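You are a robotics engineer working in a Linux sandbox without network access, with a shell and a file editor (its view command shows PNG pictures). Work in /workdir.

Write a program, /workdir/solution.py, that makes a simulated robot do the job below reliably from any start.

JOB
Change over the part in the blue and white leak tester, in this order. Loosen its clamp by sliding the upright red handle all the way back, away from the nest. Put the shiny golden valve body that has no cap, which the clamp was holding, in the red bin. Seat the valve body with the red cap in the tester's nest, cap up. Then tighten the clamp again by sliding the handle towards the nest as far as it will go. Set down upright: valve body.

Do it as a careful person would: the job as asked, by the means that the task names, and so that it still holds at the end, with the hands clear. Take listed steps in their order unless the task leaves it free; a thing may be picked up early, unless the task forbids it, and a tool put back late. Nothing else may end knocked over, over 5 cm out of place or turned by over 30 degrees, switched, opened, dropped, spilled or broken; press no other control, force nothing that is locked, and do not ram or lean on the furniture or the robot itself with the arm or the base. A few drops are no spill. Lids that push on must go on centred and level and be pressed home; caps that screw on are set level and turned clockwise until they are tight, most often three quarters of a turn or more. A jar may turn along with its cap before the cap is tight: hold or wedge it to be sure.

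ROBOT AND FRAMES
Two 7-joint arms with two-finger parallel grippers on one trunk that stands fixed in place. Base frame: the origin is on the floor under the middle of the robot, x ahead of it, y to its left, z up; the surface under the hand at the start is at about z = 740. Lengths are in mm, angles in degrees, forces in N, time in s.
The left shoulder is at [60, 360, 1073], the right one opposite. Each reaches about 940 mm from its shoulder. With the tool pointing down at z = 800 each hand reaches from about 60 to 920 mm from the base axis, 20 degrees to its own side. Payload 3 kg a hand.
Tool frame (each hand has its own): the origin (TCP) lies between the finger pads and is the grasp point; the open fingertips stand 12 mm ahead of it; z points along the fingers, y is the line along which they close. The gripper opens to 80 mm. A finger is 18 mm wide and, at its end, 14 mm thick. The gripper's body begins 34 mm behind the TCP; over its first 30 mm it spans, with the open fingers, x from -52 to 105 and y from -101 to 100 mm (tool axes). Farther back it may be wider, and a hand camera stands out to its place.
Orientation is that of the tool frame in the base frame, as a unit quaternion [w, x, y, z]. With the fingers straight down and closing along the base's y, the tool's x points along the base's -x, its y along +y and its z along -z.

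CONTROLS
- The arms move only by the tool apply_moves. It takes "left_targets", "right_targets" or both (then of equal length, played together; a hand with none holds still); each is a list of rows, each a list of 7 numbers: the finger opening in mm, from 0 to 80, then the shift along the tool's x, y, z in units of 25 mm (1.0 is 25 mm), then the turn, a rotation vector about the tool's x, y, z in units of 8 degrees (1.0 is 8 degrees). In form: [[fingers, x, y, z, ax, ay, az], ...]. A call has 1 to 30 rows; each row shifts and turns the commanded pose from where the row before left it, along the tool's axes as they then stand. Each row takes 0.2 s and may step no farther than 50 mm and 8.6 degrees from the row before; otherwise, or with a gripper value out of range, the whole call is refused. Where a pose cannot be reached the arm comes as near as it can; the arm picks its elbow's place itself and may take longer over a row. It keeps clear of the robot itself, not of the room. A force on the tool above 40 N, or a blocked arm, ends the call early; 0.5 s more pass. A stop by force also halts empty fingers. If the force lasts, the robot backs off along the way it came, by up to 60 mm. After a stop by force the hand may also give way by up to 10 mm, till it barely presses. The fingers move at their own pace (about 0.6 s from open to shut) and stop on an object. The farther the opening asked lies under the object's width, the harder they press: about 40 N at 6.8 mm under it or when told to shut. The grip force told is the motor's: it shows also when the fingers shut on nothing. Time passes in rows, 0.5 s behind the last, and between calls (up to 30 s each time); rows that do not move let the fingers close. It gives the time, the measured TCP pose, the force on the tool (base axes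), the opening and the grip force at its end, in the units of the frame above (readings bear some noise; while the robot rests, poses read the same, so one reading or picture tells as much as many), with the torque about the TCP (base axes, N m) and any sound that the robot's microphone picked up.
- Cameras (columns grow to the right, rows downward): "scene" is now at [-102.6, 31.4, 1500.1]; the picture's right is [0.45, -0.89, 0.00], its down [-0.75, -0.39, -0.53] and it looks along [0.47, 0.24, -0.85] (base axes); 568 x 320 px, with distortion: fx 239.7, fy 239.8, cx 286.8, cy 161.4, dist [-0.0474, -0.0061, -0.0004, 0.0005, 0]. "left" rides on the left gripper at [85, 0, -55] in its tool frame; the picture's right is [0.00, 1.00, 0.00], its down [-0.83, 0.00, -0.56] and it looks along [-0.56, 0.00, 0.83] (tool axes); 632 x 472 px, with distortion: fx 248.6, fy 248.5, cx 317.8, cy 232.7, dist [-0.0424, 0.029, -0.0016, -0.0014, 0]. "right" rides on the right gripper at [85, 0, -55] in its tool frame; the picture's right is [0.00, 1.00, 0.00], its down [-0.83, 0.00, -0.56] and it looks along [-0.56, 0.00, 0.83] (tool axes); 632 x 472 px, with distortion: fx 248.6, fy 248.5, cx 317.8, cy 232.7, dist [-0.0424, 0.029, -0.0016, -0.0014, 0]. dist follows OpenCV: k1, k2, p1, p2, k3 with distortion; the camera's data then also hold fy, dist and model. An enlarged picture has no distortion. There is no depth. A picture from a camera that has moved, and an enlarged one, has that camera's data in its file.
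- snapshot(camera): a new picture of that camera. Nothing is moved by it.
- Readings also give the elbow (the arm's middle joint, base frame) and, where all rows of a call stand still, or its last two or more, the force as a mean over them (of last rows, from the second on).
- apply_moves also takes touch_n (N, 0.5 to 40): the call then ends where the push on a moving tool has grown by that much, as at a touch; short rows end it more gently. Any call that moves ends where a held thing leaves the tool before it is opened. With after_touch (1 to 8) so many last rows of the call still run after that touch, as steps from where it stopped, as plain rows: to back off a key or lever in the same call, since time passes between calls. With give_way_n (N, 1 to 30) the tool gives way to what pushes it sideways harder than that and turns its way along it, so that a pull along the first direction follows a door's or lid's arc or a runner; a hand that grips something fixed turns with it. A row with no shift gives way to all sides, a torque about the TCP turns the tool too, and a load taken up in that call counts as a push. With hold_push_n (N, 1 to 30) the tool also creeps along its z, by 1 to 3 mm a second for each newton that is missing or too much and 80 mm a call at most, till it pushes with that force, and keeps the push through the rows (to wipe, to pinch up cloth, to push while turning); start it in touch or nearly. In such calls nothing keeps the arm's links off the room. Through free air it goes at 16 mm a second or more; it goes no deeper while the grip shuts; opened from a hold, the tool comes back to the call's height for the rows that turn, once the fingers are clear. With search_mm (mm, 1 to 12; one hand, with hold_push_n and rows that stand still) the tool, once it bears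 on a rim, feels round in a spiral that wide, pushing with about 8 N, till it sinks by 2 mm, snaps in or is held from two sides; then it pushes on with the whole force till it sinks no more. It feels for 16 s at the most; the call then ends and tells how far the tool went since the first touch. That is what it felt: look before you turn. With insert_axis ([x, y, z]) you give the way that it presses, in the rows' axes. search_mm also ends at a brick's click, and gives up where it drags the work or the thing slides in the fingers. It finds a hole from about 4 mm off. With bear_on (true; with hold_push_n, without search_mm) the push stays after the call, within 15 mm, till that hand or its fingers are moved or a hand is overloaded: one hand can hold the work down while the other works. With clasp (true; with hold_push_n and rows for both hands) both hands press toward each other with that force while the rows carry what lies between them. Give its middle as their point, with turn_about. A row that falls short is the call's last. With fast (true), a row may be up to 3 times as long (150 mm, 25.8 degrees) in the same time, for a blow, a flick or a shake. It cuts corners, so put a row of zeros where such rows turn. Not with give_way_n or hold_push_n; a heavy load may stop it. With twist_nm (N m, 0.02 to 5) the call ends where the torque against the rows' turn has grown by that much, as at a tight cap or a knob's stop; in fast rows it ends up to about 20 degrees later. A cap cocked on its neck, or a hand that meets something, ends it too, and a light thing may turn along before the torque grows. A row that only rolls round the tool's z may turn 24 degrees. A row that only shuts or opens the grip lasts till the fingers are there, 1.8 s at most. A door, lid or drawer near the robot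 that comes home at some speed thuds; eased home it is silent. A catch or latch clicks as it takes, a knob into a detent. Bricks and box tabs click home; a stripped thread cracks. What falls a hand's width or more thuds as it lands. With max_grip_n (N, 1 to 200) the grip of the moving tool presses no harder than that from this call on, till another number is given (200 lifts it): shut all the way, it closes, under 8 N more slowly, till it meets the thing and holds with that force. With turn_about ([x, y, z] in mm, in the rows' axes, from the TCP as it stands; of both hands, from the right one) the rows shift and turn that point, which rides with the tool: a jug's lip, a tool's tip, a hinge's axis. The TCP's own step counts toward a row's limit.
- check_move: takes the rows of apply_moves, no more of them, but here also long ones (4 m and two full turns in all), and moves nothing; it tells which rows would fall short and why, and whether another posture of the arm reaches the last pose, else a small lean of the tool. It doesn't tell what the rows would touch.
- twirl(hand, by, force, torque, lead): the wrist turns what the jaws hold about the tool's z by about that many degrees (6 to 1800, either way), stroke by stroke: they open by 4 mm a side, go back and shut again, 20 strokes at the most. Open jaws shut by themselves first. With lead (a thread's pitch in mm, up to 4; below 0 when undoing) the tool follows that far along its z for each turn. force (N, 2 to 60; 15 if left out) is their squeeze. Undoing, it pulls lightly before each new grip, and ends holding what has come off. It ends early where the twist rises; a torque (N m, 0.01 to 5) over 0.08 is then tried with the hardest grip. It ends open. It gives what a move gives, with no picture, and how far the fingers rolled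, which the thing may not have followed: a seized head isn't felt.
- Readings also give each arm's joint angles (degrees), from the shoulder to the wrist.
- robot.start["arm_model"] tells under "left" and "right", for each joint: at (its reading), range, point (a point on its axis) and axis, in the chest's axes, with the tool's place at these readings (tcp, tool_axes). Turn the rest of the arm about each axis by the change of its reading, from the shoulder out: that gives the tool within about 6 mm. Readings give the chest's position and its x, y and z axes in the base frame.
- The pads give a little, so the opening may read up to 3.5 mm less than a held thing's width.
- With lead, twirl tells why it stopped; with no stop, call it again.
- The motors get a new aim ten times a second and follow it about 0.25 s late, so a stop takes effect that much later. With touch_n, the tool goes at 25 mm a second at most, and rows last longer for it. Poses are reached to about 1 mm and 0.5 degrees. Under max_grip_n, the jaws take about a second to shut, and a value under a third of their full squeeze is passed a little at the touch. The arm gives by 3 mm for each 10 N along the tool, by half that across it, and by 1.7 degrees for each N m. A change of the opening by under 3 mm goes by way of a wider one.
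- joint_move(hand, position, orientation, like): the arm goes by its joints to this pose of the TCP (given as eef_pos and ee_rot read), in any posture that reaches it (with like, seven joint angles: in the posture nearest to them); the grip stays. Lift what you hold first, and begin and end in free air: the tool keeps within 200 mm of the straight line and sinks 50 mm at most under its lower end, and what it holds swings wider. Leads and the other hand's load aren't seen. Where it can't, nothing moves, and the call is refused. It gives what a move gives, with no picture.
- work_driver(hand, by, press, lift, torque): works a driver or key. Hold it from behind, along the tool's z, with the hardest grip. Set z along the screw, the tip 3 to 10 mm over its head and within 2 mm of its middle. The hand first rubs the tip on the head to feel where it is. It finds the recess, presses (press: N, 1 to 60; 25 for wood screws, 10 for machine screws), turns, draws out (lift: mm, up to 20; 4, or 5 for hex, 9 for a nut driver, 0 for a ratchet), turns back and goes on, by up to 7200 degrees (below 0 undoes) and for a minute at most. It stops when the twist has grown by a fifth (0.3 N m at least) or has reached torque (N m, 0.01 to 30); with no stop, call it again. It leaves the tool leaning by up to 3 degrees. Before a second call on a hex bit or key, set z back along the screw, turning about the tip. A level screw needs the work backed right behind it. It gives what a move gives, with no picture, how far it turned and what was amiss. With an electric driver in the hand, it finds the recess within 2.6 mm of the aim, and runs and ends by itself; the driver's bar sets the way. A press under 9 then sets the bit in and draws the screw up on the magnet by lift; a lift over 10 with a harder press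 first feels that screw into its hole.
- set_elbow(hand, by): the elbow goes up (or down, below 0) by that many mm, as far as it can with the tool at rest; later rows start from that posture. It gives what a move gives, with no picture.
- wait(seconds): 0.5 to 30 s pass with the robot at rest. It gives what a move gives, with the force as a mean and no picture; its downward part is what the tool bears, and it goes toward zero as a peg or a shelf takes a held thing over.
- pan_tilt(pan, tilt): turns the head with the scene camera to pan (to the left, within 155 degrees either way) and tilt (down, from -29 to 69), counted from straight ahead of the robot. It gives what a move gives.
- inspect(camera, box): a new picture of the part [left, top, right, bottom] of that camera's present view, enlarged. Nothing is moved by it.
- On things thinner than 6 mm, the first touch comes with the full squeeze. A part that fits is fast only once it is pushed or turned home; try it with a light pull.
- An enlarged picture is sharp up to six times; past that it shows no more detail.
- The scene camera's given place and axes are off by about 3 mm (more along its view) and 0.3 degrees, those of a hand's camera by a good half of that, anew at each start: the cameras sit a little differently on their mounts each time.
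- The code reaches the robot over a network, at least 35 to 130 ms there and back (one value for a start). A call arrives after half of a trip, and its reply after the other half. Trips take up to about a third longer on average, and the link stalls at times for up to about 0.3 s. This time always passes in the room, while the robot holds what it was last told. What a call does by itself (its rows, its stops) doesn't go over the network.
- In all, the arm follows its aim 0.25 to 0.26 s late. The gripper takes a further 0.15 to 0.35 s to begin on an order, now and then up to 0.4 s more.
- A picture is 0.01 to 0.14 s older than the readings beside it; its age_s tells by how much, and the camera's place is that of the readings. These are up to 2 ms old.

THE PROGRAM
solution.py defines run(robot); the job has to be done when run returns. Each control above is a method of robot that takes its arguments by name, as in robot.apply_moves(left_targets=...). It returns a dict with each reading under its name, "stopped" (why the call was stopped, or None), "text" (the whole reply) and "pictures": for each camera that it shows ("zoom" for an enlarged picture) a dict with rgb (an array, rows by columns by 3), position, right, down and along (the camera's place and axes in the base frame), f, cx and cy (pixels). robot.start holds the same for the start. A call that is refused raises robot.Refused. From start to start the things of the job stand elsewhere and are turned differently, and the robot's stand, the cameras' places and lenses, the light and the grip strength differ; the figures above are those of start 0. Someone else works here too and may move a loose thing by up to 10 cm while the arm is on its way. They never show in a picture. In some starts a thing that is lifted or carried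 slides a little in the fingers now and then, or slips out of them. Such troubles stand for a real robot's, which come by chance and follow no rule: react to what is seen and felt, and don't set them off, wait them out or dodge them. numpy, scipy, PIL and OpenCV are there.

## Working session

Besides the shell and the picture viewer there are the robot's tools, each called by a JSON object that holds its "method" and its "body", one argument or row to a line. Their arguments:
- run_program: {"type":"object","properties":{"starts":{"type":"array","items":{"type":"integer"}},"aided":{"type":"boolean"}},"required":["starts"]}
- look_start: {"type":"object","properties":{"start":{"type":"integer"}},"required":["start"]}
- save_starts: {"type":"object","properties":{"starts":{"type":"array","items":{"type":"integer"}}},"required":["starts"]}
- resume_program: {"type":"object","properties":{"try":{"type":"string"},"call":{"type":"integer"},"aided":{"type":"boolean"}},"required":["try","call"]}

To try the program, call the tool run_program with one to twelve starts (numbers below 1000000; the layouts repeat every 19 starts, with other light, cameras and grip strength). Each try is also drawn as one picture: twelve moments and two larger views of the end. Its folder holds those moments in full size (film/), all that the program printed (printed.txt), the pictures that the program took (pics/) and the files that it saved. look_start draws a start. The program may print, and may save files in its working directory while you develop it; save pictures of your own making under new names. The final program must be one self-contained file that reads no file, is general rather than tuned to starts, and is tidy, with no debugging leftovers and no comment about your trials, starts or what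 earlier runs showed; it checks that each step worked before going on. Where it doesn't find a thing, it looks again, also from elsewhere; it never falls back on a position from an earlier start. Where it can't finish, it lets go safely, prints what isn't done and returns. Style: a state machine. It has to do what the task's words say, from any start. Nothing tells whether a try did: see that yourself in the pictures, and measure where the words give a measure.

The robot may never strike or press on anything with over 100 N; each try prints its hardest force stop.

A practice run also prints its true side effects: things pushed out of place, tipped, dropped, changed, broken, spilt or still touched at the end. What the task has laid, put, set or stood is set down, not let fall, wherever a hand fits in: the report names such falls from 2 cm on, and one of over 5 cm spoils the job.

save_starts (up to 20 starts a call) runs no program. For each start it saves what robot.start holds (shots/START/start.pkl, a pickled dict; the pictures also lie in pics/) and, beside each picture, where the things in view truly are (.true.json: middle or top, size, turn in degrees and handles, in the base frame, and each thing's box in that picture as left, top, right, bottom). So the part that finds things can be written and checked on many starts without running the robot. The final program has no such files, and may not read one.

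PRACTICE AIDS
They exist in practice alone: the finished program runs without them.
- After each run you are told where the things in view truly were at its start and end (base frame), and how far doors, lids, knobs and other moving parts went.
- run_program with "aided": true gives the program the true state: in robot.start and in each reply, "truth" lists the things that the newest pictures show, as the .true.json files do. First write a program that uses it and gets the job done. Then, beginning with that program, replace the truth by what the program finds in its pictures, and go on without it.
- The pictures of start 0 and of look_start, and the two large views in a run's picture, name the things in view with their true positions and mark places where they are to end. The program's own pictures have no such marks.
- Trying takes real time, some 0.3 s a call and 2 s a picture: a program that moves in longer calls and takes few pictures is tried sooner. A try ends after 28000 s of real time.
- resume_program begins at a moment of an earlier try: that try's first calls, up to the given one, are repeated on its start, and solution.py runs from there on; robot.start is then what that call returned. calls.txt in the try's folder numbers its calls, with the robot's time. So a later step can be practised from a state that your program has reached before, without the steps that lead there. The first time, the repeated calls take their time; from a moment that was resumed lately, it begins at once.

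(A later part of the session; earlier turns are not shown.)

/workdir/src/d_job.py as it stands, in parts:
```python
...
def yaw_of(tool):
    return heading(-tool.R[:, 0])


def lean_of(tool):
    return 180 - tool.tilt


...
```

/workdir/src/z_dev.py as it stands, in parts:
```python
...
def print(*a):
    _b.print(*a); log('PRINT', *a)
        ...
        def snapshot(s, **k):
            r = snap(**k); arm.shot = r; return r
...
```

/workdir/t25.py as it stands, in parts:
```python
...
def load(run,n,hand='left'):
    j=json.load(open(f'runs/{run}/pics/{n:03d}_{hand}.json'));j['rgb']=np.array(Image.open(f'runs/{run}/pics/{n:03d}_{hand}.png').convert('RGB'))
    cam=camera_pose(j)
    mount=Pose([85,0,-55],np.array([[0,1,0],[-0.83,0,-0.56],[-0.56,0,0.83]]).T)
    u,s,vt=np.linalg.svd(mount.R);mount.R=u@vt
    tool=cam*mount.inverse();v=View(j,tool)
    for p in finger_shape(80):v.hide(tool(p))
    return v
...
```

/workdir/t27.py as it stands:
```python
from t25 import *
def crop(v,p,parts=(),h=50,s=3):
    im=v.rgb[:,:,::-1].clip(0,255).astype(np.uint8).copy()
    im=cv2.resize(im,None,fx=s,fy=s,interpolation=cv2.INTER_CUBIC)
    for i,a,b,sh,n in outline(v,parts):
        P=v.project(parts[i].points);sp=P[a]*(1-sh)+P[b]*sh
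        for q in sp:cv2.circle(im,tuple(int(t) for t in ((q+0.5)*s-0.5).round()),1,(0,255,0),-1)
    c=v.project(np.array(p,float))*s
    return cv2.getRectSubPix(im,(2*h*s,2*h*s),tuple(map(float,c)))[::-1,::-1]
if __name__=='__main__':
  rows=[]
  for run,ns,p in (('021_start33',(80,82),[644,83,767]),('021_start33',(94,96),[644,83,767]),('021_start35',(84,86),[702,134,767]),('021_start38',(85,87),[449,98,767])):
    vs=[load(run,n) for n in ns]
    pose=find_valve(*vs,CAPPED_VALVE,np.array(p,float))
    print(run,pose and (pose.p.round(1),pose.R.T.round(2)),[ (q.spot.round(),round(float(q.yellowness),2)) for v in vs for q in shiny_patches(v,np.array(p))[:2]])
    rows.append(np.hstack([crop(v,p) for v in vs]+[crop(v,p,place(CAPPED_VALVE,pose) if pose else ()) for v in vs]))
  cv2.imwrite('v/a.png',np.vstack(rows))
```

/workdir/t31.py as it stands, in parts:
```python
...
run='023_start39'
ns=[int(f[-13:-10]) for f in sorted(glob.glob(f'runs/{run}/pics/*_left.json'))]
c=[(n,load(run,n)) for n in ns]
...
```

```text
truly, at the end (base frame, mm): tester clamp middle [740.0, 100.0, 811.0], slid to 32.5 (shut 0.0, open 35.0); cracked valve body middle [328.0, -9.0, 771.0], turned -89.0 degrees; scrap bin middle [326.0, -8.0, 770.0], turned 98.0 degrees; capped valve body middle [739.0, 188.0, 795.0], turned -90.0 degrees; leak tester nest top [740.0, 185.0, 768.0], turned -90.0 degrees; red dust cap middle [739.0, 182.0, 819.0], turned -90.0 degrees; air valve lever middle [850.0, 174.0, 924.0], turned to 0.0 degrees (shut 0.0, open 90.0); test button middle [850.0, 80.0, 897.0], slid to -0.0 (shut 0.0, open 4.0); finished parts tray middle [555.0, 250.0, 750.0], turned -90.0 degrees; small spray bottle trigger middle [295.0, -620.0, 920.0], turned to -0.0 degrees (shut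 0.0, open 20.0); press ram middle [800.0, -140.0, 966.0], slid to 0.0 (shut 0.0, open 42.0); marking punch middle [800.0, -140.0, 867.0], slid to -0.0 (shut 0.0, open 5.0); small spray bottle middle [300.0, -590.0, 852.0], turned 80.0 degrees; thread plug gauge middle [890.0, 350.0, 753.0], turned -82.0 degrees; brass valve blank middle [595.0, 450.0, 771.0], turned -88.0 degrees; bench scale tare button middle [739.0, 475.0, 759.0], slid to -0.0 (shut 0.0, open 2.0)
truly, parts that move: tester clamp slides from 0 (shut) to 35 (open) mm: 27 at the start, -0 to 32.5 on the way, 32.5 at the end; press ram slides from 0 (shut) to 42 (open) mm: 0 at the start, 0 to 0 on the way, 0 at the end; press lever turns from 0 (shut) to 100 (open) degrees: -0 at the start, -0 to -0 on the way, -0 at the end; marking punch slides from 0 (shut) to 5 (open) mm: -0 at the start, -0 to -0 on the way, -0 at the end; test button slides from 0 (shut) to 4 (open) mm: -0 at the start, -0 to -0 on the way, -0 at the end; deburring brush turns from 0 (shut) to 360 (open) degrees: 0 at the start, 0 to 0 on the way, 0 at the end; brush switch turns from -30 (shut) to 30 (open) degrees: -30 at the start, -30 to -30 on the way, -30 at the end; bench scale tare button slides from 0 (shut) to 2 (open) mm: -0 at the start, -0 to -0 on the way, -0 at the end
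The changeover is done.

start 54: the program ran to its end; ended at 125 s after 85 calls; force stops 0; side effects: none; picture: runs/024_start54/film.png
truly, at the start (base frame, mm): tester clamp middle [790.0, -5.0, 811.0], slid to 27.0 (shut 0.0, open 35.0); cracked valve body middle [790.0, 85.0, 795.0], turned -90.0 degrees; scrap bin middle [376.0, -178.0, 770.0], turned -171.0 degrees; capped valve body middle [450.0, 30.0, 767.0], turned -90.0 degrees; leak tester nest top [790.0, 85.0, 768.0], turned -90.0 degrees; finished parts tray middle [605.0, 150.0, 750.0], turned -90.0 degrees; red dust cap middle [450.0, 24.0, 791.0], turned -90.0 degrees; brass valve blank middle [645.0, 350.0, 771.0], turned -88.0 degrees; brass valve blank middle [575.0, 420.0, 771.0], turned -96.0 degrees; air valve lever middle [900.0, 74.0, 924.0], turned to 0.0 degrees (shut 0.0, open 90.0); blank tray middle [610.0, 420.0, 750.0], turned -90.0 degrees; rework bin middle [580.0, -300.0, 770.0], turned -88.0 degrees; press lever middle [862.0, -290.0, 1095.0], turned to -0.0 degrees (shut 0.0, open 100.0); bench scale tare button middle [789.0, 375.0, 759.0], slid to -0.0 (shut 0.0, open 2.0); press ram middle [850.0, -240.0, 966.0], slid to 0.0 (shut 0.0, open 42.0); brass valve blank middle [575.0, 490.0, 771.0], turned -86.0 degrees
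truly, at the end (base frame, mm): tester clamp middle [790.0, 0.0, 811.0], slid to 32.5 (shut 0.0, open 35.0); cracked valve body middle [374.0, -177.0, 771.0], turned -88.0 degrees; scrap bin middle [376.0, -178.0, 770.0], turned -171.0 degrees; capped valve body middle [790.0, 88.0, 795.0], turned -90.0 degrees; leak tester nest top [790.0, 85.0, 768.0], turned -90.0 degrees; red dust cap middle [790.0, 82.0, 819.0], turned -90.0 degrees; air valve lever middle [900.0, 74.0, 924.0], turned to 0.0 degrees (shut 0.0, open 90.0); test button middle [900.0, -20.0, 897.0], slid to -0.0 (shut 0.0, open 4.0); finished parts tray middle [605.0, 150.0, 750.0], turned -90.0 degrees; press ram middle [850.0, -240.0, 966.0], slid to 0.0 (shut 0.0, open 42.0); marking punch middle [850.0, -240.0, 867.0], slid to -0.0 (shut 0.0, open 5.0); small spray bottle trigger middle [345.0, -720.0, 920.0], turned to -0.0 degrees (shut 0.0, open 20.0); thread plug gauge middle [940.0, 250.0, 753.0], turned -82.0 degrees; small spray bottle middle [350.0, -690.0, 852.0], turned 80.0 degrees; brass valve blank middle [645.0, 350.0, 771.0], turned -88.0 degrees; bench scale tare button middle [789.0, 375.0, 759.0], slid to -0.0 (shut 0.0, open 2.0)
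truly, parts that move: tester clamp slides from 0 (shut) to 35 (open) mm: 27 at the start, -0 to 32.5 on the way, 32.5 at the end; air valve lever turns from 0 (shut) to 90 (open) degrees: 0 at the start, 0 to 0 on the way, 0 at the end; press lever turns from 0 (shut) to 100 (open) degrees: -0 at the start, -0 to -0 on the way, -0 at the end; bench scale tare button slides from 0 (shut) to 2 (open) mm: -0 at the start, -0 to -0 on the way, -0 at the end; press ram slides from 0 (shut) to 42 (open) mm: 0 at the start, 0 to 0 on the way, 0 at the end; test button slides from 0 (shut) to 4 (open) mm: -0 at the start, -0 to -0 on the way, -0 at the end; marking punch slides from 0 (shut) to 5 (open) mm: -0 at the start, -0 to -0 on the way, -0 at the end; small spray bottle trigger turns from 0 (shut) to 20 (open) degrees: -0 at the start, -0 to -0 on the way, -0 at the end
The changeover is done.

start 55: the program ran to its end; ended at 125 s after 85 calls; force stops 0; side effects: none; picture: runs/024_start55/film.png
truly, at the start (base frame, mm): tester clamp middle [740.0, 45.0, 811.0], slid to 27.0 (shut 0.0, open 35.0); cracked valve body middle [740.0, 135.0, 795.0], turned -90.0 degrees; scrap bin middle [403.0, -81.0, 770.0], turned -123.0 degrees; capped valve body middle [400.0, 80.0, 767.0], turned -90.0 degrees; leak tester nest top [740.0, 135.0, 768.0], turned -90.0 degrees; press ram middle [800.0, -190.0, 966.0], slid to 0.0 (shut 0.0, open 42.0); brass valve blank middle [595.0, 400.0, 771.0], turned -88.0 degrees; press lever middle [812.0, -240.0, 1095.0], turned to -0.0 degrees (shut 0.0, open 100.0); rework bin middle [530.0, -250.0, 770.0], turned -88.0 degrees; brass valve blank middle [525.0, 470.0, 771.0], turned -96.0 degrees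; finished parts tray middle [555.0, 200.0, 750.0], turned -90.0 degrees; marking punch middle [800.0, -190.0, 867.0], slid to -0.0 (shut 0.0, open 5.0); blank tray middle [560.0, 470.0, 750.0], turned -90.0 degrees; bench scale tare button middle [739.0, 425.0, 759.0], slid to -0.0 (shut 0.0, open 2.0); brass valve blank middle [525.0, 540.0, 771.0], turned -86.0 degrees; brass valve blank middle [595.0, 540.0, 771.0], turned 93.0 degrees
truly, at the end (base frame, mm): tester clamp middle [740.0, 50.0, 811.0], slid to 32.5 (shut 0.0, open 35.0); cracked valve body middle [404.0, -80.0, 771.0], turned -88.0 degrees; scrap bin middle [403.0, -81.0, 770.0], turned -123.0 degrees; capped valve body middle [739.0, 138.0, 795.0], turned -90.0 degrees; leak tester nest top [740.0, 135.0, 768.0], turned -90.0 degrees; red dust cap middle [739.0, 132.0, 819.0], turned -90.0 degrees; air valve lever middle [850.0, 124.0, 924.0], turned to 0.0 degrees (shut 0.0, open 90.0); test button middle [850.0, 30.0, 897.0], slid to -0.0 (shut 0.0, open 4.0); finished parts tray middle [555.0, 200.0, 750.0], turned -90.0 degrees; small spray bottle trigger middle [295.0, -670.0, 920.0], turned to -0.0 degrees (shut 0.0, open 20.0); press ram middle [800.0, -190.0, 966.0], slid to 0.0 (shut 0.0, open 42.0); marking punch middle [800.0, -190.0, 867.0], slid to -0.0 (shut 0.0, open 5.0); thread plug gauge middle [890.0, 300.0, 753.0], turned -82.0 degrees; small spray bottle middle [300.0, -640.0, 852.0], turned 80.0 degrees; brass valve blank middle [595.0, 400.0, 771.0], turned -88.0 degrees; bench scale tare button middle [739.0, 425.0, 759.0], slid to -0.0 (shut 0.0, open 2.0)
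truly, parts that move: tester clamp slides from 0 (shut) to 35 (open) mm: 27 at the start, -0 to 32.5 on the way, 32.5 at the end; press ram slides from 0 (shut) to 42 (open) mm: 0 at the start, 0 to 0 on the way, 0 at the end; press lever turns from 0 (shut) to 100 (open) degrees: -0 at the start, -0 to -0 on the way, -0 at the end; marking punch slides from 0 (shut) to 5 (open) mm: -0 at the start, -0 to -0 on the way, -0 at the end; bench scale tare button slides from 0 (shut) to 2 (open) mm: -0 at the start, -0 to -0 on the way, -0 at the end; small spray bottle trigger turns from 0 (shut) to 20 (open) degrees: -0 at the start, -0 to -0 on the way, -0 at the end; air valve lever turns from 0 (shut) to 90 (open) degrees: 0 at the start, 0 to 0 on the way, 0 at the end; test button slides from 0 (shut) to 4 (open) mm: -0 at the start, -0 to -0 on the way, -0 at the end
The changeover is done.

start 56: the program ran to its end; ended at 134 s after 85 calls; force stops 0; side effects: none; picture: runs/024_start56/film.png
truly, at the start (base frame, mm): tester clamp middle [740.0, -5.0, 811.0], slid to 27.0 (shut 0.0, open 35.0); cracked valve body middle [740.0, 85.0, 795.0], turned -90.0 degrees; scrap bin middle [678.0, -151.0, 770.0], turned -90.0 degrees; capped valve body middle [400.0, 30.0, 767.0], turned -90.0 degrees; leak tester nest top [740.0, 85.0, 768.0], turned -90.0 degrees; press lever middle [812.0, -290.0, 1095.0], turned to -0.0 degrees (shut 0.0, open 100.0); press ram middle [800.0, -240.0, 966.0], slid to 0.0 (shut 0.0, open 42.0); brass valve blank middle [595.0, 350.0, 771.0], turned -88.0 degrees; air valve lever middle [850.0, 74.0, 924.0], turned to 0.0 degrees (shut 0.0, open 90.0); finished parts tray middle [555.0, 150.0,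 750.0], turned -90.0 degrees; marking punch middle [800.0, -240.0, 867.0], slid to -0.0 (shut 0.0, open 5.0); bench scale tare button middle [739.0, 375.0, 759.0], slid to -0.0 (shut 0.0, open 2.0); rework bin middle [530.0, -300.0, 770.0], turned -88.0 degrees; brass valve blank middle [525.0, 420.0, 771.0], turned -96.0 degrees; blank tray middle [560.0, 420.0, 750.0], turned -90.0 degrees; test button middle [850.0, -20.0, 897.0], slid to -0.0 (shut 0.0, open 4.0)
truly, at the end (base frame, mm): tester clamp middle [740.0, 0.0, 811.0], slid to 32.5 (shut 0.0, open 35.0); cracked valve body middle [678.0, -152.0, 771.0], turned -89.0 degrees; scrap bin middle [678.0, -151.0, 770.0], turned -90.0 degrees; capped valve body middle [739.0, 88.0, 795.0], turned -90.0 degrees; leak tester nest top [740.0, 85.0, 768.0], turned -90.0 degrees; red dust cap middle [739.0, 82.0, 819.0], turned -90.0 degrees; air valve lever middle [850.0, 74.0, 924.0], turned to 0.0 degrees (shut 0.0, open 90.0); test button middle [850.0, -20.0, 897.0], slid to -0.0 (shut 0.0, open 4.0); finished parts tray middle [555.0, 150.0, 750.0], turned -90.0 degrees; press ram middle [800.0, -240.0, 966.0], slid to 0.0 (shut 0.0, open 42.0); marking punch middle [800.0, -240.0, 867.0], slid to -0.0 (shut 0.0, open 5.0); small spray bottle trigger middle [295.0, -720.0, 920.0], turned to -0.0 degrees (shut 0.0, open 20.0); thread plug gauge middle [890.0, 250.0, 753.0], turned -82.0 degrees; brass valve blank middle [595.0, 350.0, 771.0], turned -88.0 degrees; small spray bottle middle [300.0, -690.0, 852.0], turned 80.0 degrees; bench scale tare button middle [739.0, 375.0, 759.0], slid to -0.0 (shut 0.0, open 2.0)
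truly, parts that move: tester clamp slides from 0 (shut) to 35 (open) mm: 27 at the start, -0 to 32.5 on the way, 32.5 at the end; press lever turns from 0 (shut) to 100 (open) degrees: -0 at the start, -0 to -0 on the way, -0 at the end; press ram slides from 0 (shut) to 42 (open) mm: 0 at the start, 0 to 0 on the way, 0 at the end; air valve lever turns from 0 (shut) to 90 (open) degrees: 0 at the start, 0 to 0 on the way, 0 at the end; marking punch slides from 0 (shut) to 5 (open) mm: -0 at the start, -0 to -0 on the way, -0 at the end; bench scale tare button slides from 0 (shut) to 2 (open) mm: -0 at the start, -0 to -0 on the way, -0 at the end; test button slides from 0 (shut) to 4 (open) mm: -0 at the start, -0 to -0 on the way, -0 at the end; brush switch turns from -30 (shut) to 30 (open) degrees: -30 at the start, -30 to -30 on the way, -30 at the end
The changeover is done.

start 57: the program ran to its end; ended at 126 s after 87 calls; force stops 0; side effects: none; picture: runs/024_start57/film.png
truly, at the start (base frame, mm): tester clamp middle [790.0, 95.0, 811.0], slid to 27.0 (shut 0.0, open 35.0); cracked valve body middle [790.0, 185.0, 795.0], turned -90.0 degrees; scrap bin middle [522.0, -14.0, 770.0], turned 132.0 degrees; capped valve body middle [450.0, 130.0, 767.0], turned -90.0 degrees; leak tester nest top [790.0, 185.0, 768.0], turned -90.0 degrees; press lever middle [862.0, -190.0, 1095.0], turned to -0.0 degrees (shut 0.0, open 100.0); press ram middle [850.0, -140.0, 966.0], slid to 0.0 (shut 0.0, open 42.0); marking punch middle [850.0, -140.0, 867.0], slid to -0.0 (shut 0.0, open 5.0); rework bin middle [580.0, -200.0, 770.0], turned -88.0 degrees; brass valve blank middle [645.0, 450.0, 771.0], turned -88.0 degrees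; finished parts tray middle [605.0, 250.0, 750.0], turned -90.0 degrees; red dust cap middle [450.0, 124.0, 791.0], turned -90.0 degrees; brass valve blank middle [575.0, 520.0, 771.0], turned -96.0 degrees; sponge middle [580.0, -380.0, 756.0]; blank tray middle [610.0, 520.0, 750.0], turned -90.0 degrees; air valve lever middle [900.0, 174.0, 924.0], turned to 0.0 degrees (shut 0.0, open 90.0)
truly, at the end (base frame, mm): tester clamp middle [790.0, 100.0, 811.0], slid to 32.5 (shut 0.0, open 35.0); cracked valve body middle [522.0, -13.0, 771.0], turned -89.0 degrees; scrap bin middle [522.0, -14.0, 770.0], turned 132.0 degrees; capped valve body middle [790.0, 188.0, 795.0], turned -90.0 degrees; leak tester nest top [790.0, 185.0, 768.0], turned -90.0 degrees; red dust cap middle [790.0, 182.0, 819.0], turned -90.0 degrees; air valve lever middle [900.0, 174.0, 924.0], turned to 0.0 degrees (shut 0.0, open 90.0); test button middle [900.0, 80.0, 897.0], slid to -0.0 (shut 0.0, open 4.0); small spray bottle trigger middle [345.0, -620.0, 920.0], turned to -0.0 degrees (shut 0.0, open 20.0); finished parts tray middle [605.0, 250.0, 750.0], turned -90.0 degrees; press ram middle [850.0, -140.0, 966.0], slid to 0.0 (shut 0.0, open 42.0); marking punch middle [850.0, -140.0, 867.0], slid to -0.0 (shut 0.0, open 5.0); small spray bottle middle [350.0, -590.0, 852.0], turned 80.0 degrees; thread plug gauge middle [940.0, 350.0, 753.0], turned -82.0 degrees; brass valve blank middle [645.0, 450.0, 771.0], turned -88.0 degrees; bench scale tare button middle [789.0, 475.0, 759.0], slid to -0.0 (shut 0.0, open 2.0)
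truly, parts that move: tester clamp slides from 0 (shut) to 35 (open) mm: 27 at the start, -0 to 32.5 on the way, 32.5 at the end; press lever turns from 0 (shut) to 100 (open) degrees: -0 at the start, -0 to -0 on the way, -0 at the end; press ram slides from 0 (shut) to 42 (open) mm: 0 at the start, 0 to 0 on the way, 0 at the end; marking punch slides from 0 (shut) to 5 (open) mm: -0 at the start, -0 to -0 on the way, -0 at the end; air valve lever turns from 0 (shut) to 90 (open) degrees: 0 at the start, 0 to 0 on the way, 0 at the end; small spray bottle trigger turns from 0 (shut) to 20 (open) degrees: -0 at the start, -0 to -0 on the way, -0 at the end; test button slides from 0 (shut) to 4 (open) mm: -0 at the start, -0 to -0 on the way, -0 at the end; bench scale tare button slides from 0 (shut) to 2 (open) mm: -0 at the start, -0 to -0 on the way, -0 at the end
The changeover is done.

start 58: the program ran to its end; ended at 125 s after 87 calls; force stops 0; side effects: none; picture: runs/024_start58/film.png
truly, at the start (base frame, mm): tester clamp middle [740.0, 45.0, 811.0], slid to 27.0 (shut 0.0, open 35.0); cracked valve body middle [740.0, 135.0, 795.0], turned -90.0 degrees; scrap bin middle [396.0, -59.0, 770.0], turned 19.0 degrees; capped valve body middle [400.0, 80.0, 767.0], turned -90.0 degrees; leak tester nest top [740.0, 135.0, 768.0], turned -90.0 degrees; finished parts tray middle [555.0, 200.0, 750.0], turned -90.0 degrees; air valve lever middle [850.0, 124.0, 924.0], turned to 0.0 degrees (shut 0.0, open 90.0); red dust cap middle [400.0, 74.0, 791.0], turned -90.0 degrees; press lever middle [812.0, -240.0, 1095.0], turned to -0.0 degrees (shut 0.0, open 100.0); brass valve blank middle [595.0, 400.0, 771.0], turned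 -88.0 degrees; rework bin middle [530.0, -250.0, 770.0], turned -88.0 degrees; press ram middle [800.0, -190.0, 966.0], slid to 0.0 (shut 0.0, open 42.0); test button middle [850.0, 30.0, 897.0], slid to -0.0 (shut 0.0, open 4.0); brass valve blank middle [525.0, 470.0, 771.0], turned -96.0 degrees; sponge middle [530.0, -430.0, 756.0]; marking punch middle [800.0, -190.0, 867.0], slid to -0.0 (shut 0.0, open 5.0)
truly, at the end (base frame, mm): tester clamp middle [740.0, 50.0, 811.0], slid to 32.5 (shut 0.0, open 35.0); cracked valve body middle [398.0, -58.0, 771.0], turned -89.0 degrees; scrap bin middle [396.0, -59.0, 770.0], turned 19.0 degrees; capped valve body middle [739.0, 138.0, 795.0], turned -90.0 degrees; leak tester nest top [740.0, 135.0, 768.0], turned -90.0 degrees; red dust cap middle [739.0, 132.0, 819.0], turned -90.0 degrees; air valve lever middle [850.0, 124.0, 924.0], turned to 0.0 degrees (shut 0.0, open 90.0); test button middle [850.0, 30.0, 897.0], slid to -0.0 (shut 0.0, open 4.0); finished parts tray middle [555.0, 200.0, 750.0], turned -90.0 degrees; small spray bottle trigger middle [295.0, -670.0, 920.0], turned to -0.0 degrees (shut 0.0, open 20.0); press ram middle [800.0, -190.0, 966.0], slid to 0.0 (shut 0.0, open 42.0); marking punch middle [800.0, -190.0, 867.0], slid to -0.0 (shut 0.0, open 5.0); thread plug gauge middle [890.0, 300.0, 753.0], turned -82.0 degrees; small spray bottle middle [300.0, -640.0, 852.0], turned 80.0 degrees; brass valve blank middle [595.0, 400.0, 771.0], turned -88.0 degrees; bench scale tare button middle [739.0, 425.0, 759.0], slid to -0.0 (shut 0.0, open 2.0)
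truly, parts that move: tester clamp slides from 0 (shut) to 35 (open) mm: 27 at the start, -0 to 32.5 on the way, 32.5 at the end; air valve lever turns from 0 (shut) to 90 (open) degrees: 0 at the start, 0 to 0 on the way, 0 at the end; press lever turns from 0 (shut) to 100 (open) degrees: -0 at the start, -0 to -0 on the way, -0 at the end; press ram slides from 0 (shut) to 42 (open) mm: 0 at the start, 0 to 0 on the way, 0 at the end; test button slides from 0 (shut) to 4 (open) mm: -0 at the start, -0 to -0 on the way, -0 at the end; marking punch slides from 0 (shut) to 5 (open) mm: -0 at the start, -0 to -0 on the way, -0 at the end; small spray bottle trigger turns from 0 (shut) to 20 (open) degrees: -0 at the start, -0 to -0 on the way, -0 at the end; bench scale tare button slides from 0 (shut) to 2 (open) mm: -0 at the start, -0 to -0 on the way, -0 at the end
The changeover is done.
```

```bash
cd /workdir; cat runs/024_start52/calls.txt | sed -n 26,64p | tr '\n' ';'; echo; cat > t32.py <<'EOF'
from t27 import *
run='024_start52'
ns=[int(f[-13:-10]) for f in sorted(glob.glob(f'runs/{run}/pics/*_left.json'))]
c=[(n,load(run,n)) for n in ns if 28<n<75]
for n,v in c:print(n,v.tool.p.round(1),'yaw %.1f lean %.1f'%(yaw_of(v.tool),lean_of(v.tool)),v.tool.R[:,2].round(3))
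ims=[cv2.putText(cv2.imread(f'runs/{run}/pics/{n:03d}_left.png')[::-1,::-1][40:400,116:516].copy(),str(n),(5,25),0,0.8,(255,255,255),2) for n,v in c][:9]
cv2.imwrite('v/a.png',np.vstack([np.hstack(ims[k:k+3]) for k in (0,3,6)]))
EOF
python t32.py
```

```text
26 38.2 s apply_moves;27 40.9 s apply_moves;28 41.9 s apply_moves;29 43.2 s apply_moves;30 43.3 s snapshot;31 45.0 s apply_moves;32 45.1 s snapshot;33 48.8 s apply_moves;34 49.0 s snapshot;35 50.1 s apply_moves;36 53.3 s apply_moves;37 54.3 s apply_moves;38 56.4 s apply_moves;39 57.5 s apply_moves;40 58.7 s apply_moves;41 61.0 s apply_moves;42 63.6 s apply_moves;43 63.8 s snapshot;44 65.8 s apply_moves;45 66.0 s snapshot;46 68.8 s apply_moves;47 68.9 s snapshot;48 70.4 s apply_moves;49 70.5 s snapshot;50 70.9 s check_move;51 74.1 s apply_moves;52 74.2 s snapshot;53 75.3 s apply_moves;54 77.4 s apply_moves;55 78.4 s apply_moves;56 79.6 s apply_moves;57 81.8 s apply_moves;58 84.5 s apply_moves;59 84.6 s snapshot;60 86.6 s apply_moves;61 86.8 s snapshot;62 89.6 s apply_moves;63 89.7 s snapshot;64 91.2 s apply_moves;
31 [740.5 129.3 848.2] yaw -0.6 lean 0.5 [ 0.008  0.    -1.   ]
37 [742.1 129.9 823.6] yaw -0.1 lean 0.2 [ 0.002 -0.003 -1.   ]
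39 [740.7 130.7 878.2] yaw -0.1 lean 0.2 [ 0.    -0.004 -1.   ]
42 [527.7 -39.8 879.7] yaw 1.1 lean 0.5 [-0.006 -0.006 -1.   ]
53 [446.8 -34.  933.8] yaw -0.1 lean 0.3 [ 0.004 -0.004 -1.   ]
55 [576.3 -35.  931.2] yaw -0.1 lean 0.3 [ 0.004 -0.004 -1.   ]
58 [ 519.3   61.8 1081. ] yaw -0.2 lean 9.9 [-0.171 -0.001 -0.985]
60 [ 519.4   61.8 1081. ] yaw -0.2 lean 9.9 [-0.171 -0.001 -0.985]
64 [578.5 -39.7 818.9] yaw -1.5 lean 15.2 [-0.261 -0.016 -0.965]
72 [465.6 -34.  934.8] yaw 0.2 lean 0.3 [ 0.006  0.    -1.   ]
```

View /workdir/v/a.png

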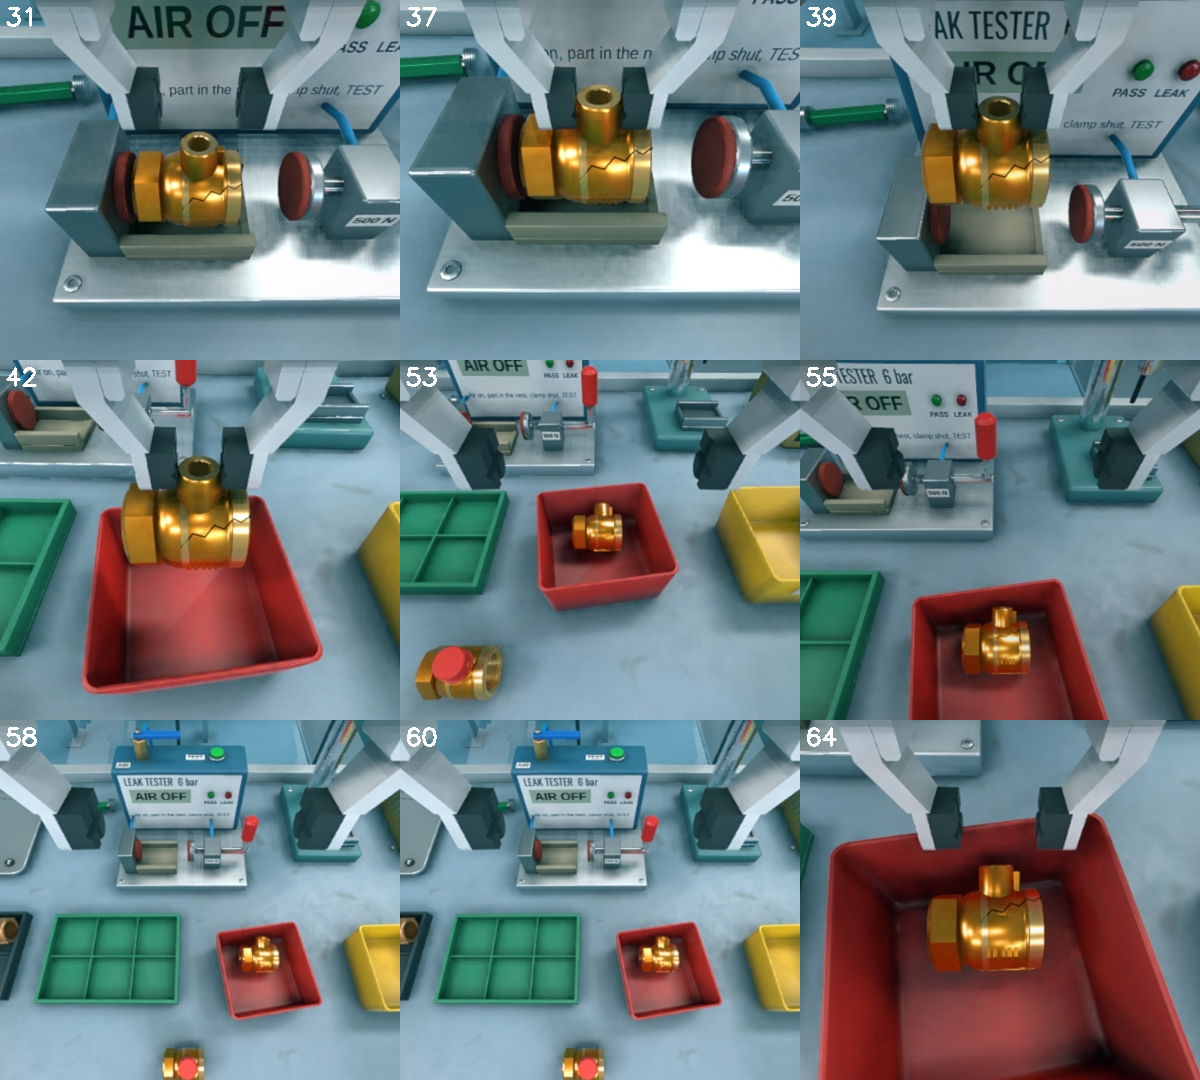

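```bash
cd /workdir && for f in runs/01[6-9]_*/log.txt runs/02[13]_*/log.txt; do awk -v f=$f '/INJECTED/{exit} /LOAD/{a[n++]=$0; if($0~/SLID/)s=1} END{if(s){print f; for(i=0;i<n;i++)print substr(a[i],1,140)}}' $f; done | head -90
cat > solution.py <<'EOF'
import numpy as np
def run(robot):
    r=robot.snapshot(camera="left")
    print(r['left_eef_pos'],r['left_ee_rot'],r['left_width'],r['left_wrist_force'],r['left_torque'],[t for t in r['truth'] if 'cracked' in t['name']])
EOF
```

```text
runs/016_start23/log.txt
  44.8     LOAD same held ([740.3 135.9 841.8] yaw -90.0 tilt 0.1) true [[739.00, 137.00, 849.00], -90.00, 1]
  50.9     LOAD same held ([ 365.8 -238.5  837.9] yaw -90.0 tilt 0.2) true [[365.00, -237.00, 845.00], -90.00, 1]
  55.3     LOAD SLID held ([ 362.1 -239.8  783.6] yaw -90.2 tilt 2.0) true [[362.00, -240.00, 789.00], -90.00, 1]
  59.4     LOAD same held ([ 365.3 -238.8  766. ] yaw -89.9 tilt 0.0) true [[365.00, -239.00, 771.00], -90.00, 2]
  61.5     LOAD same held ([ 364.2 -237.3  842.9] yaw -90.0 tilt 0.0) true [[364.00, -238.00, 848.00], -89.00, 2]
  62.6     LOAD same held ([ 363.4 -238.3  842.8] yaw -90.5 tilt 0.0) true [[364.00, -239.00, 849.00], -90.00, 2]
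  67.1     LOAD same held ([ 363.4 -241.1  777.8] yaw -90.0 tilt 0.1) true [[364.00, -241.00, 783.00], -90.00, 2]
  71.3     LOAD same held ([ 364.7 -239.7  765.9] yaw -90.0 tilt 0.0) true [[365.00, -240.00, 771.00], -89.00, 2]
  73.5     LOAD same held ([ 364.3 -239.2  842.4] yaw -89.9 tilt 0.0) true [[364.00, -240.00, 848.00], -90.00, 2]
  74.6     LOAD same held ([ 363.2 -239.3  841.3] yaw -90.0 tilt 0.0) true [[363.00, -240.00, 847.00], -90.00, 2]
  79.0     LOAD same held ([ 364.6 -238.   780.2] yaw -90.4 tilt 0.1) true [[365.00, -238.00, 786.00], -90.00, 2]
  83.0     LOAD same held ([ 364.3 -240.5  765.9] yaw -90.0 tilt 0.1) true [[365.00, -241.00, 771.00], -90.00, 2]
  85.1     LOAD same held ([ 363.9 -239.4  842.5] yaw -90.0 tilt 0.1) true [[364.00, -240.00, 848.00], -90.00, 2]
  91.1     LOAD same held ([741.5 136.  842.6] yaw -90.0 tilt 0.2) true [[741.00, 136.00, 848.00], -90.00, 2]
  93.5     LOAD same held ([740.1 136.1 806.9] yaw -90.0 tilt 0.2) true [[740.00, 136.00, 812.00], -90.00, 2]
  97.9     LOAD same held ([740.9 135.2 790.2] yaw -90.0 tilt 0.3) true [[741.00, 135.00, 796.00], -90.00, 2]
 118.4     LOAD same held ([741.7 135.6 842.4] yaw -89.6 tilt 0.2) true [[741.00, 134.00, 850.00], -90.00, 0]
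 124.3     LOAD same held ([ 363.2 -240.   839.4] yaw -90.0 tilt 0.5) true [[362.00, -242.00, 847.00], -90.00, 0]
 128.7     LOAD SLID held ([ 361.4 -242.3  783.4] yaw -90.5 tilt 1.4) true [[362.00, -243.00, 789.00], -90.00, 0]
 133.1     LOAD same held ([ 362.7 -238.3  765.7] yaw -90.1 tilt 0.3) true [[363.00, -239.00, 771.00], -90.00, 1]
 160.0     LOAD same held ([399.9  80.2 842.9] yaw -90.1 tilt 0.0) true [[399.00, 80.00, 850.00], -90.00, 1]
 163.9     LOAD same held ([739.1 135.8 843.5] yaw -90.1 tilt 0.0) true [[738.00, 135.00, 851.00], -90.00, 1]
 167.3     LOAD same held ([740.9 136.5 804.3] yaw -90.1 tilt 0.0) true [[740.00, 136.00, 812.00], -90.00, 1]
 172.0     LOAD same held ([740.9 134.8 787.8] yaw -90.1 tilt 0.1) true [[740.00, 135.00, 795.00], -90.00, 0]
runs/017_start29/log.txt
  38.7     LOAD same exp ([740.3 184.6 788.6] yaw -89.8 tilt 0.0) seen ([740.1 184.2 789.7] yaw -91.6 tilt 1.1) roll -1.1 true [[740.00, 184
  40.3     LOAD same exp ([740.2 183.  843.5] yaw -91.8 tilt 0.1) seen ([740.6 183.  843.1] yaw -91.3 tilt 0.8) roll -0.5 true [[740.00, 183
  44.4     LOAD SLID exp ([501.6 -22.4 842.9] yaw -89.4 tilt 0.2) seen ([500.9 -22.4 839.5] yaw -93.1 tilt 0.8) roll -0.2 true [[501.00, -22
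  52.0     LOAD same exp ([498.8 -24.  765.9] yaw -89.9 tilt 0.3) seen ([499.5 -24.1 766. ] yaw -91.5 tilt 1.5) roll -1.2 true [[499.00, -24
  74.4     LOAD same exp ([400.8 129.3 760.1] yaw -90.0 tilt 0.1) seen ([400.9 130.1 760.6] yaw -91.1 tilt 1.0) roll -0.9 true [[400.00, 130
  76.5     LOAD same exp ([398.9 130.8 843.1] yaw -91.1 tilt 0.1) seen ([399.2 131.1 843.4] yaw -90.2 tilt 1.5) roll -1.3 true [[398.00, 131
  80.3     LOAD same exp ([737.6 183.4 843.7] yaw -90.3 tilt 0.1) seen ([737.6 183.5 843.8] yaw -89.3 tilt 0.7) roll -0.7 true [[737.00, 183
  87.0     LOAD same exp ([740.4 183.2 788.8] yaw -89.9 tilt 0.1) seen ([740.1 183.4 789.1] yaw -89.7 tilt 0.9) roll -0.1 true [[740.00, 183
runs/017_start31/log.txt
  46.4     LOAD same exp ([740.8  84.5 789.5] yaw -91.3 tilt 0.1) seen ([740.9  83.8 789.3] yaw -91.7 tilt 1.4) roll -1.2 true [[740.00, 84.
  48.2     LOAD same exp ([743.1  84.6 843. ] yaw -91.4 tilt 0.2) seen ([743.6  84.5 842.9] yaw -90.8 tilt 0.9) roll -0.8 true [[743.00, 85.
  53.8     LOAD same exp ([ 319.6 -220.8  842.6] yaw -89.6 tilt 0.3) seen ([ 319.3 -220.9  842.7] yaw -90.7 tilt 0.7) roll -0.6 true [[319.0
  62.5     LOAD SLID exp ([ 319.5 -216.9  767.7] yaw -90.3 tilt 0.3) seen ([ 320.  -216.5  766.7] yaw -83.6 tilt 3.6) roll -1.3 true [[318.0
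  64.8     LOAD same exp ([ 317.5 -215.8  843.9] yaw -90.4 tilt 0.3) seen ([ 317.2 -215.9  841.5] yaw -87.7 tilt 1.3) roll -0.9 true [[316.0
  66.0     LOAD same exp ([ 317.6 -216.   841.8] yaw -87.3 tilt 0.2) seen ([ 317.6 -216.1  841.9] yaw -87.7 tilt 1.5) roll -1.1 true [[317.0
  75.0     LOAD SLID exp ([ 319.  -215.9  765.3] yaw -90.4 tilt 0.2) seen ([ 319.8 -214.9  767.1] yaw -84.0 tilt 3.9) roll -2.2 true [[318.0
  77.2     LOAD same exp ([ 318.8 -216.1  842.4] yaw -90.4 tilt 0.2) seen ([ 318.7 -216.1  842.6] yaw -91.1 tilt 1.1) roll -0.5 true [[318.0
  78.5     LOAD same exp ([ 318.4 -216.5  842.6] yaw -90.2 tilt 0.2) seen ([ 318.3 -216.6  842.6] yaw -90.7 tilt 0.8) roll -0.6 true [[317.0
  86.5     LOAD SLID exp ([ 318.4 -217.5  765.4] yaw -90.2 tilt 0.3) seen ([ 319.4 -216.6  768. ] yaw -83.0 tilt 3.3) roll -1.3 true [[317.0
  88.7     LOAD same exp ([ 316.3 -216.3  842.7] yaw -89.9 tilt 0.0) seen ([ 316.  -216.4  842.7] yaw -90.3 tilt 1.3) roll -0.8 true [[315.0
  89.9     LOAD same exp ([ 317.5 -216.   842.6] yaw -89.7 tilt 0.5) seen ([ 317.5 -216.1  842.7] yaw -90.2 tilt 1.6) roll -0.6 true [[316.0
  97.9     LOAD SLID exp ([ 320.  -216.4  765.2] yaw -90.2 tilt 0.0) seen ([ 320.3 -216.3  765.7] yaw -88.5 tilt 5.1) roll -4.7 true [[319.0
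 100.1     LOAD same exp ([ 319.6 -215.5  843. ] yaw -90.2 tilt 0.0) seen ([ 319.6 -215.7  843. ] yaw -90.6 tilt 1.3) roll -0.8 true [[319.0
 105.8     LOAD same exp ([739.8  85.3 844.4] yaw -91.4 tilt 0.3) seen ([740.2  85.1 844.4] yaw -91.0 tilt 2.4) roll -2.2 true [[739.00, 85.
 113.8     LOAD same exp ([742.3  84.  789.1] yaw -91.4 tilt 0.3) seen ([741.4  84.  789.1] yaw -92.2 tilt 1.7) roll -1.4 true [[741.00, 84.
 132.6     LOAD same exp ([741.6  84.2 789.3] yaw -91.1 tilt 0.1) seen ([741.2  84.2 789.5] yaw -91.6 tilt 2.3) roll -2.3 true [[741.00, 84.
 134.4     LOAD same exp ([741.6  83.6 842.8] yaw -91.8 tilt 0.1) seen ([742.   83.5 840.6] yaw -89.0 tilt 1.7) roll -1.2 true [[741.00, 84.
 140.0     LOAD same exp ([ 320.4 -218.5  844.1] yaw -86.8 tilt 0.6) seen ([ 320.1 -218.6  844.1] yaw -87.4 tilt 0.9) roll -0.8 true [[319.0
 148.9     LOAD SLID exp ([ 318.6 -218.3  765.2] yaw -90.0 tilt 0.2) seen ([ 319.  -217.9  766.4] yaw -85.8 tilt 3.5) roll -2.4 true [[317.0
 151.1     LOAD same exp ([ 319.8 -218.6  843.8] yaw -90.0 tilt 0.2) seen ([ 319.5 -218.7  843.9] yaw -90.4 tilt 1.1) roll -0.8 true [[319.0
 152.4     LOAD same exp ([ 318.9 -217.7  844.1] yaw -90.6 tilt 0.3) seen ([ 318.9 -217.8  844.1] yaw -90.9 tilt 1.0) roll -0.9 true [[318.0
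 161.4     LOAD same exp ([ 318.8 -217.3  765.5] yaw -90.6 tilt 0.2) seen ([ 318.9 -217.   766.2] yaw -87.7 tilt 4.1) roll -3.7 true [[318.0
 186.7     LOAD same exp ([401.6  29.7 759.9] yaw -90.5 tilt 0.1) seen ([401.6  29.5 760.9] yaw -91.1 tilt 1.8) roll -1.7 true [[400.00, 29.
 189.0     LOAD same exp ([400.3  29.6 842.4] yaw -92.3 tilt 0.2) seen ([400.9  30.1 842.6] yaw -90.7 tilt 2.3) roll -2.1 true [[400.00, 30.
 193.2     LOAD same exp ([742.4  82.8 842.4] yaw -90.9 tilt 0.4) seen ([742.2  83.1 842.6] yaw -88.8 tilt 1.2) roll -1.1 true [[742.00, 83.
 201.3     LOAD same exp ([740.2  83.1 789.1] yaw -90.0 tilt 0.4) seen ([740.2  83.3 789.3] yaw -89.3 tilt 0.7) roll -0.3 true [[740.00, 83.
runs/017_start32/log.txt
  46.6     LOAD SLID exp ([741.2  85.8 787.7] yaw -89.9 tilt 0.0) seen ([739.9  87.  789.4] yaw -91.9 tilt 1.0) roll -0.9 true [[740.00, 87.
  48.5     LOAD same exp ([740.3  86.1 842.5] yaw -91.6 tilt 0.0) seen ([740.5  85.8 842.1] yaw -91.7 tilt 4.4) roll -3.7 true [[740.00, 86.
  54.0     LOAD same exp ([ 299.2 -116.4  838.5] yaw -90.4 tilt 0.4) seen ([ 298.7 -116.4  838.8] yaw -89.8 tilt 0.4) roll -0.4 true [[298.0
  56.3     LOAD same exp ([ 239.  -117.1  950. ] yaw -89.8 tilt 0.3) seen ([ 239.5 -117.7  950.4] yaw -91.9 tilt 3.8) roll -3.5 true [[239.0
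  67.8     LOAD same exp ([ 300.8 -120.7  764.8] yaw -90.4 tilt 0.4) seen ([ 300.2 -120.7  766.1] yaw -91.5 tilt 2.3) roll -2.3 true [[300.0
  93.1     LOAD same exp ([401.3  30.4 760. ] yaw -90.2 tilt 0.1) seen ([401.   30.  760.7] yaw -91.0 tilt 0.7) roll -0.6 true [[400.00, 30.
  95.4     LOAD same exp ([402.1  29.5 845.3] yaw -91.5 tilt 0.3) seen ([402.5  29.7 845.4] yaw -91.1 tilt 1.4) roll -1.3 true [[401.00, 29.
  99.6     LOAD same exp ([738.3  85.3 843.9] yaw -90.5 tilt 0.2) seen ([738.2  85.3 844.2] yaw -90.1 tilt 0.6) roll -0.6 true [[737.00, 85.
 107.9     LOAD same exp ([738.8  84.8 788.9] yaw -89.9 tilt 0.2) seen ([738.5  85.1 789.1] yaw -89.3 tilt 0.8) roll -0.2 true [[738.00, 84.
```

{"method": "resume_program", "body": {
  "try": "024_start52",
  "call": 39,
  "aided": true
}}

```text
start 52: the program crashed; ended at 58 s after 1 calls; force stops 0; side effects: cracked body is still touched; picture: runs/025_start52/film.png
truly, at the start (base frame, mm): tester clamp middle [740.0, 45.0, 811.0], slid to 27.0 (shut 0.0, open 35.0); cracked valve body middle [740.0, 135.0, 795.0], turned -90.0 degrees; scrap bin middle [524.0, -37.0, 770.0], turned 9.0 degrees; capped valve body middle [400.0, 80.0, 767.0], turned -90.0 degrees; leak tester nest top [740.0, 135.0, 768.0], turned -90.0 degrees; press lever middle [812.0, -240.0, 1095.0], turned to -0.0 degrees (shut 0.0, open 100.0); press ram middle [800.0, -190.0, 966.0], slid to 0.0 (shut 0.0, open 42.0); marking punch middle [800.0, -190.0, 867.0], slid to -0.0 (shut 0.0, open 5.0); rework bin middle [530.0, -250.0, 770.0], turned -88.0 degrees; deburring brush middle [870.0, -430.0, 883.0], turned to 0.0 degrees (shut 0.0, open 360.0); brush switch middle [747.0, -430.0, 780.0], turned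 to -30.0 degrees (shut -30.0, open 30.0); finished parts tray middle [555.0, 200.0, 750.0], turned -90.0 degrees; brass valve blank middle [595.0, 400.0, 771.0], turned -88.0 degrees; sponge middle [530.0, -430.0, 756.0]; red dust cap middle [400.0, 74.0, 791.0], turned -90.0 degrees; brass valve blank middle [525.0, 470.0, 771.0], turned -96.0 degrees
truly, at the end (base frame, mm): tester clamp middle [740.0, 18.0, 811.0], slid to -0.0 (shut 0.0, open 35.0); cracked valve body middle [526.0, -35.0, 772.0], turned -88.0 degrees; scrap bin middle [524.0, -37.0, 770.0], turned 9.0 degrees; capped valve body middle [400.0, 80.0, 767.0], turned -90.0 degrees; leak tester nest top [740.0, 135.0, 768.0], turned -90.0 degrees; red dust cap middle [400.0, 74.0, 791.0], turned -90.0 degrees; rework bin middle [530.0, -250.0, 770.0], turned -88.0 degrees; finished parts tray middle [555.0, 200.0, 750.0], turned -90.0 degrees; small spray bottle trigger middle [295.0, -670.0, 920.0], turned to -0.0 degrees (shut 0.0, open 20.0); test button middle [850.0, 30.0, 897.0], slid to -0.0 (shut 0.0, open 4.0); small spray bottle middle [300.0, -640.0, 852.0], turned 80.0 degrees; press ram middle [800.0, -190.0, 966.0], slid to 0.0 (shut 0.0, open 42.0); air valve lever middle [850.0, 124.0, 924.0], turned to 0.0 degrees (shut 0.0, open 90.0); sponge middle [530.0, -430.0, 756.0]; oil jug middle [620.0, -615.0, 812.0], turned 10.0 degrees; brush switch middle [747.0, -430.0, 780.0], turned to -30.0 degrees (shut -30.0, open 30.0)
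truly, parts that move: tester clamp slides from 0 (shut) to 35 (open) mm: 27 at the start, -0 to 27.7 on the way, -0 at the end; press lever turns from 0 (shut) to 100 (open) degrees: -0 at the start, -0 to -0 on the way, -0 at the end; press ram slides from 0 (shut) to 42 (open) mm: 0 at the start, 0 to 0 on the way, 0 at the end; marking punch slides from 0 (shut) to 5 (open) mm: -0 at the start, -0 to -0 on the way, -0 at the end; deburring brush turns from 0 (shut) to 360 (open) degrees: 0 at the start, 0 to 0 on the way, 0 at the end; brush switch turns from -30 (shut) to 30 (open) degrees: -30 at the start, -30 to -30 on the way, -30 at the end; air valve lever turns from 0 (shut) to 90 (open) degrees: 0 at the start, 0 to 0 on the way, 0 at the end; test button slides from 0 (shut) to 4 (open) mm: -0 at the start, -0 to -0 on the way, -0 at the end
Traceback (most recent call last):
  File "solution.py", line 4, in run
    print(r['left_eef_pos'],r['left_ee_rot'],r['left_width'],r['left_wrist_force'],r['left_torque'],[t for t in r['truth'] if 'cracked' in t['name']])
          ~^^^^^^^^^^^^^^^^
KeyError: 'left_eef_pos'
```

```bash
cd /workdir && cp v/cand1.py solution.py && ls && cat build.sh && wc -l src/*.py solution.py
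```

```text
aided1.py
build.sh
data.py
dbg.py
exp.py
exp_tilt.py
geo.py
inj.py
lib2.py
lib_motion.py
mont.py
pics
res.py
runs
shots
solution.py
src
start0
summ.py
t1.py
t10.py
t11.py
t12.py
t13.py
t14.py
t2.py
t20.py
t21.py
t22.py
t23.py
t24.py
t25.py
t26.py
t27.py
t28.py
t29.py
t3.py
t30.py
t31.py
t32.py
t4.py
t5.py
t6.py
t7.py
t8.py
t9.py
v
#!/bin/bash
# build.sh [dev files...]
cd /workdir
cat src/a_vision.py src/b_find.py src/c_motion.py src/d_job.py "$@" > solution.py
python -c "import ast;ast.parse(open('solution.py').read())" && wc -l solution.py
   336 src/a_vision.py
   121 src/b_find.py
   224 src/c_motion.py
   430 src/d_job.py
    15 src/x_resume.py
    24 src/y_drop.py
    73 src/z_dev.py
  1111 solution.py
  2334 total
```

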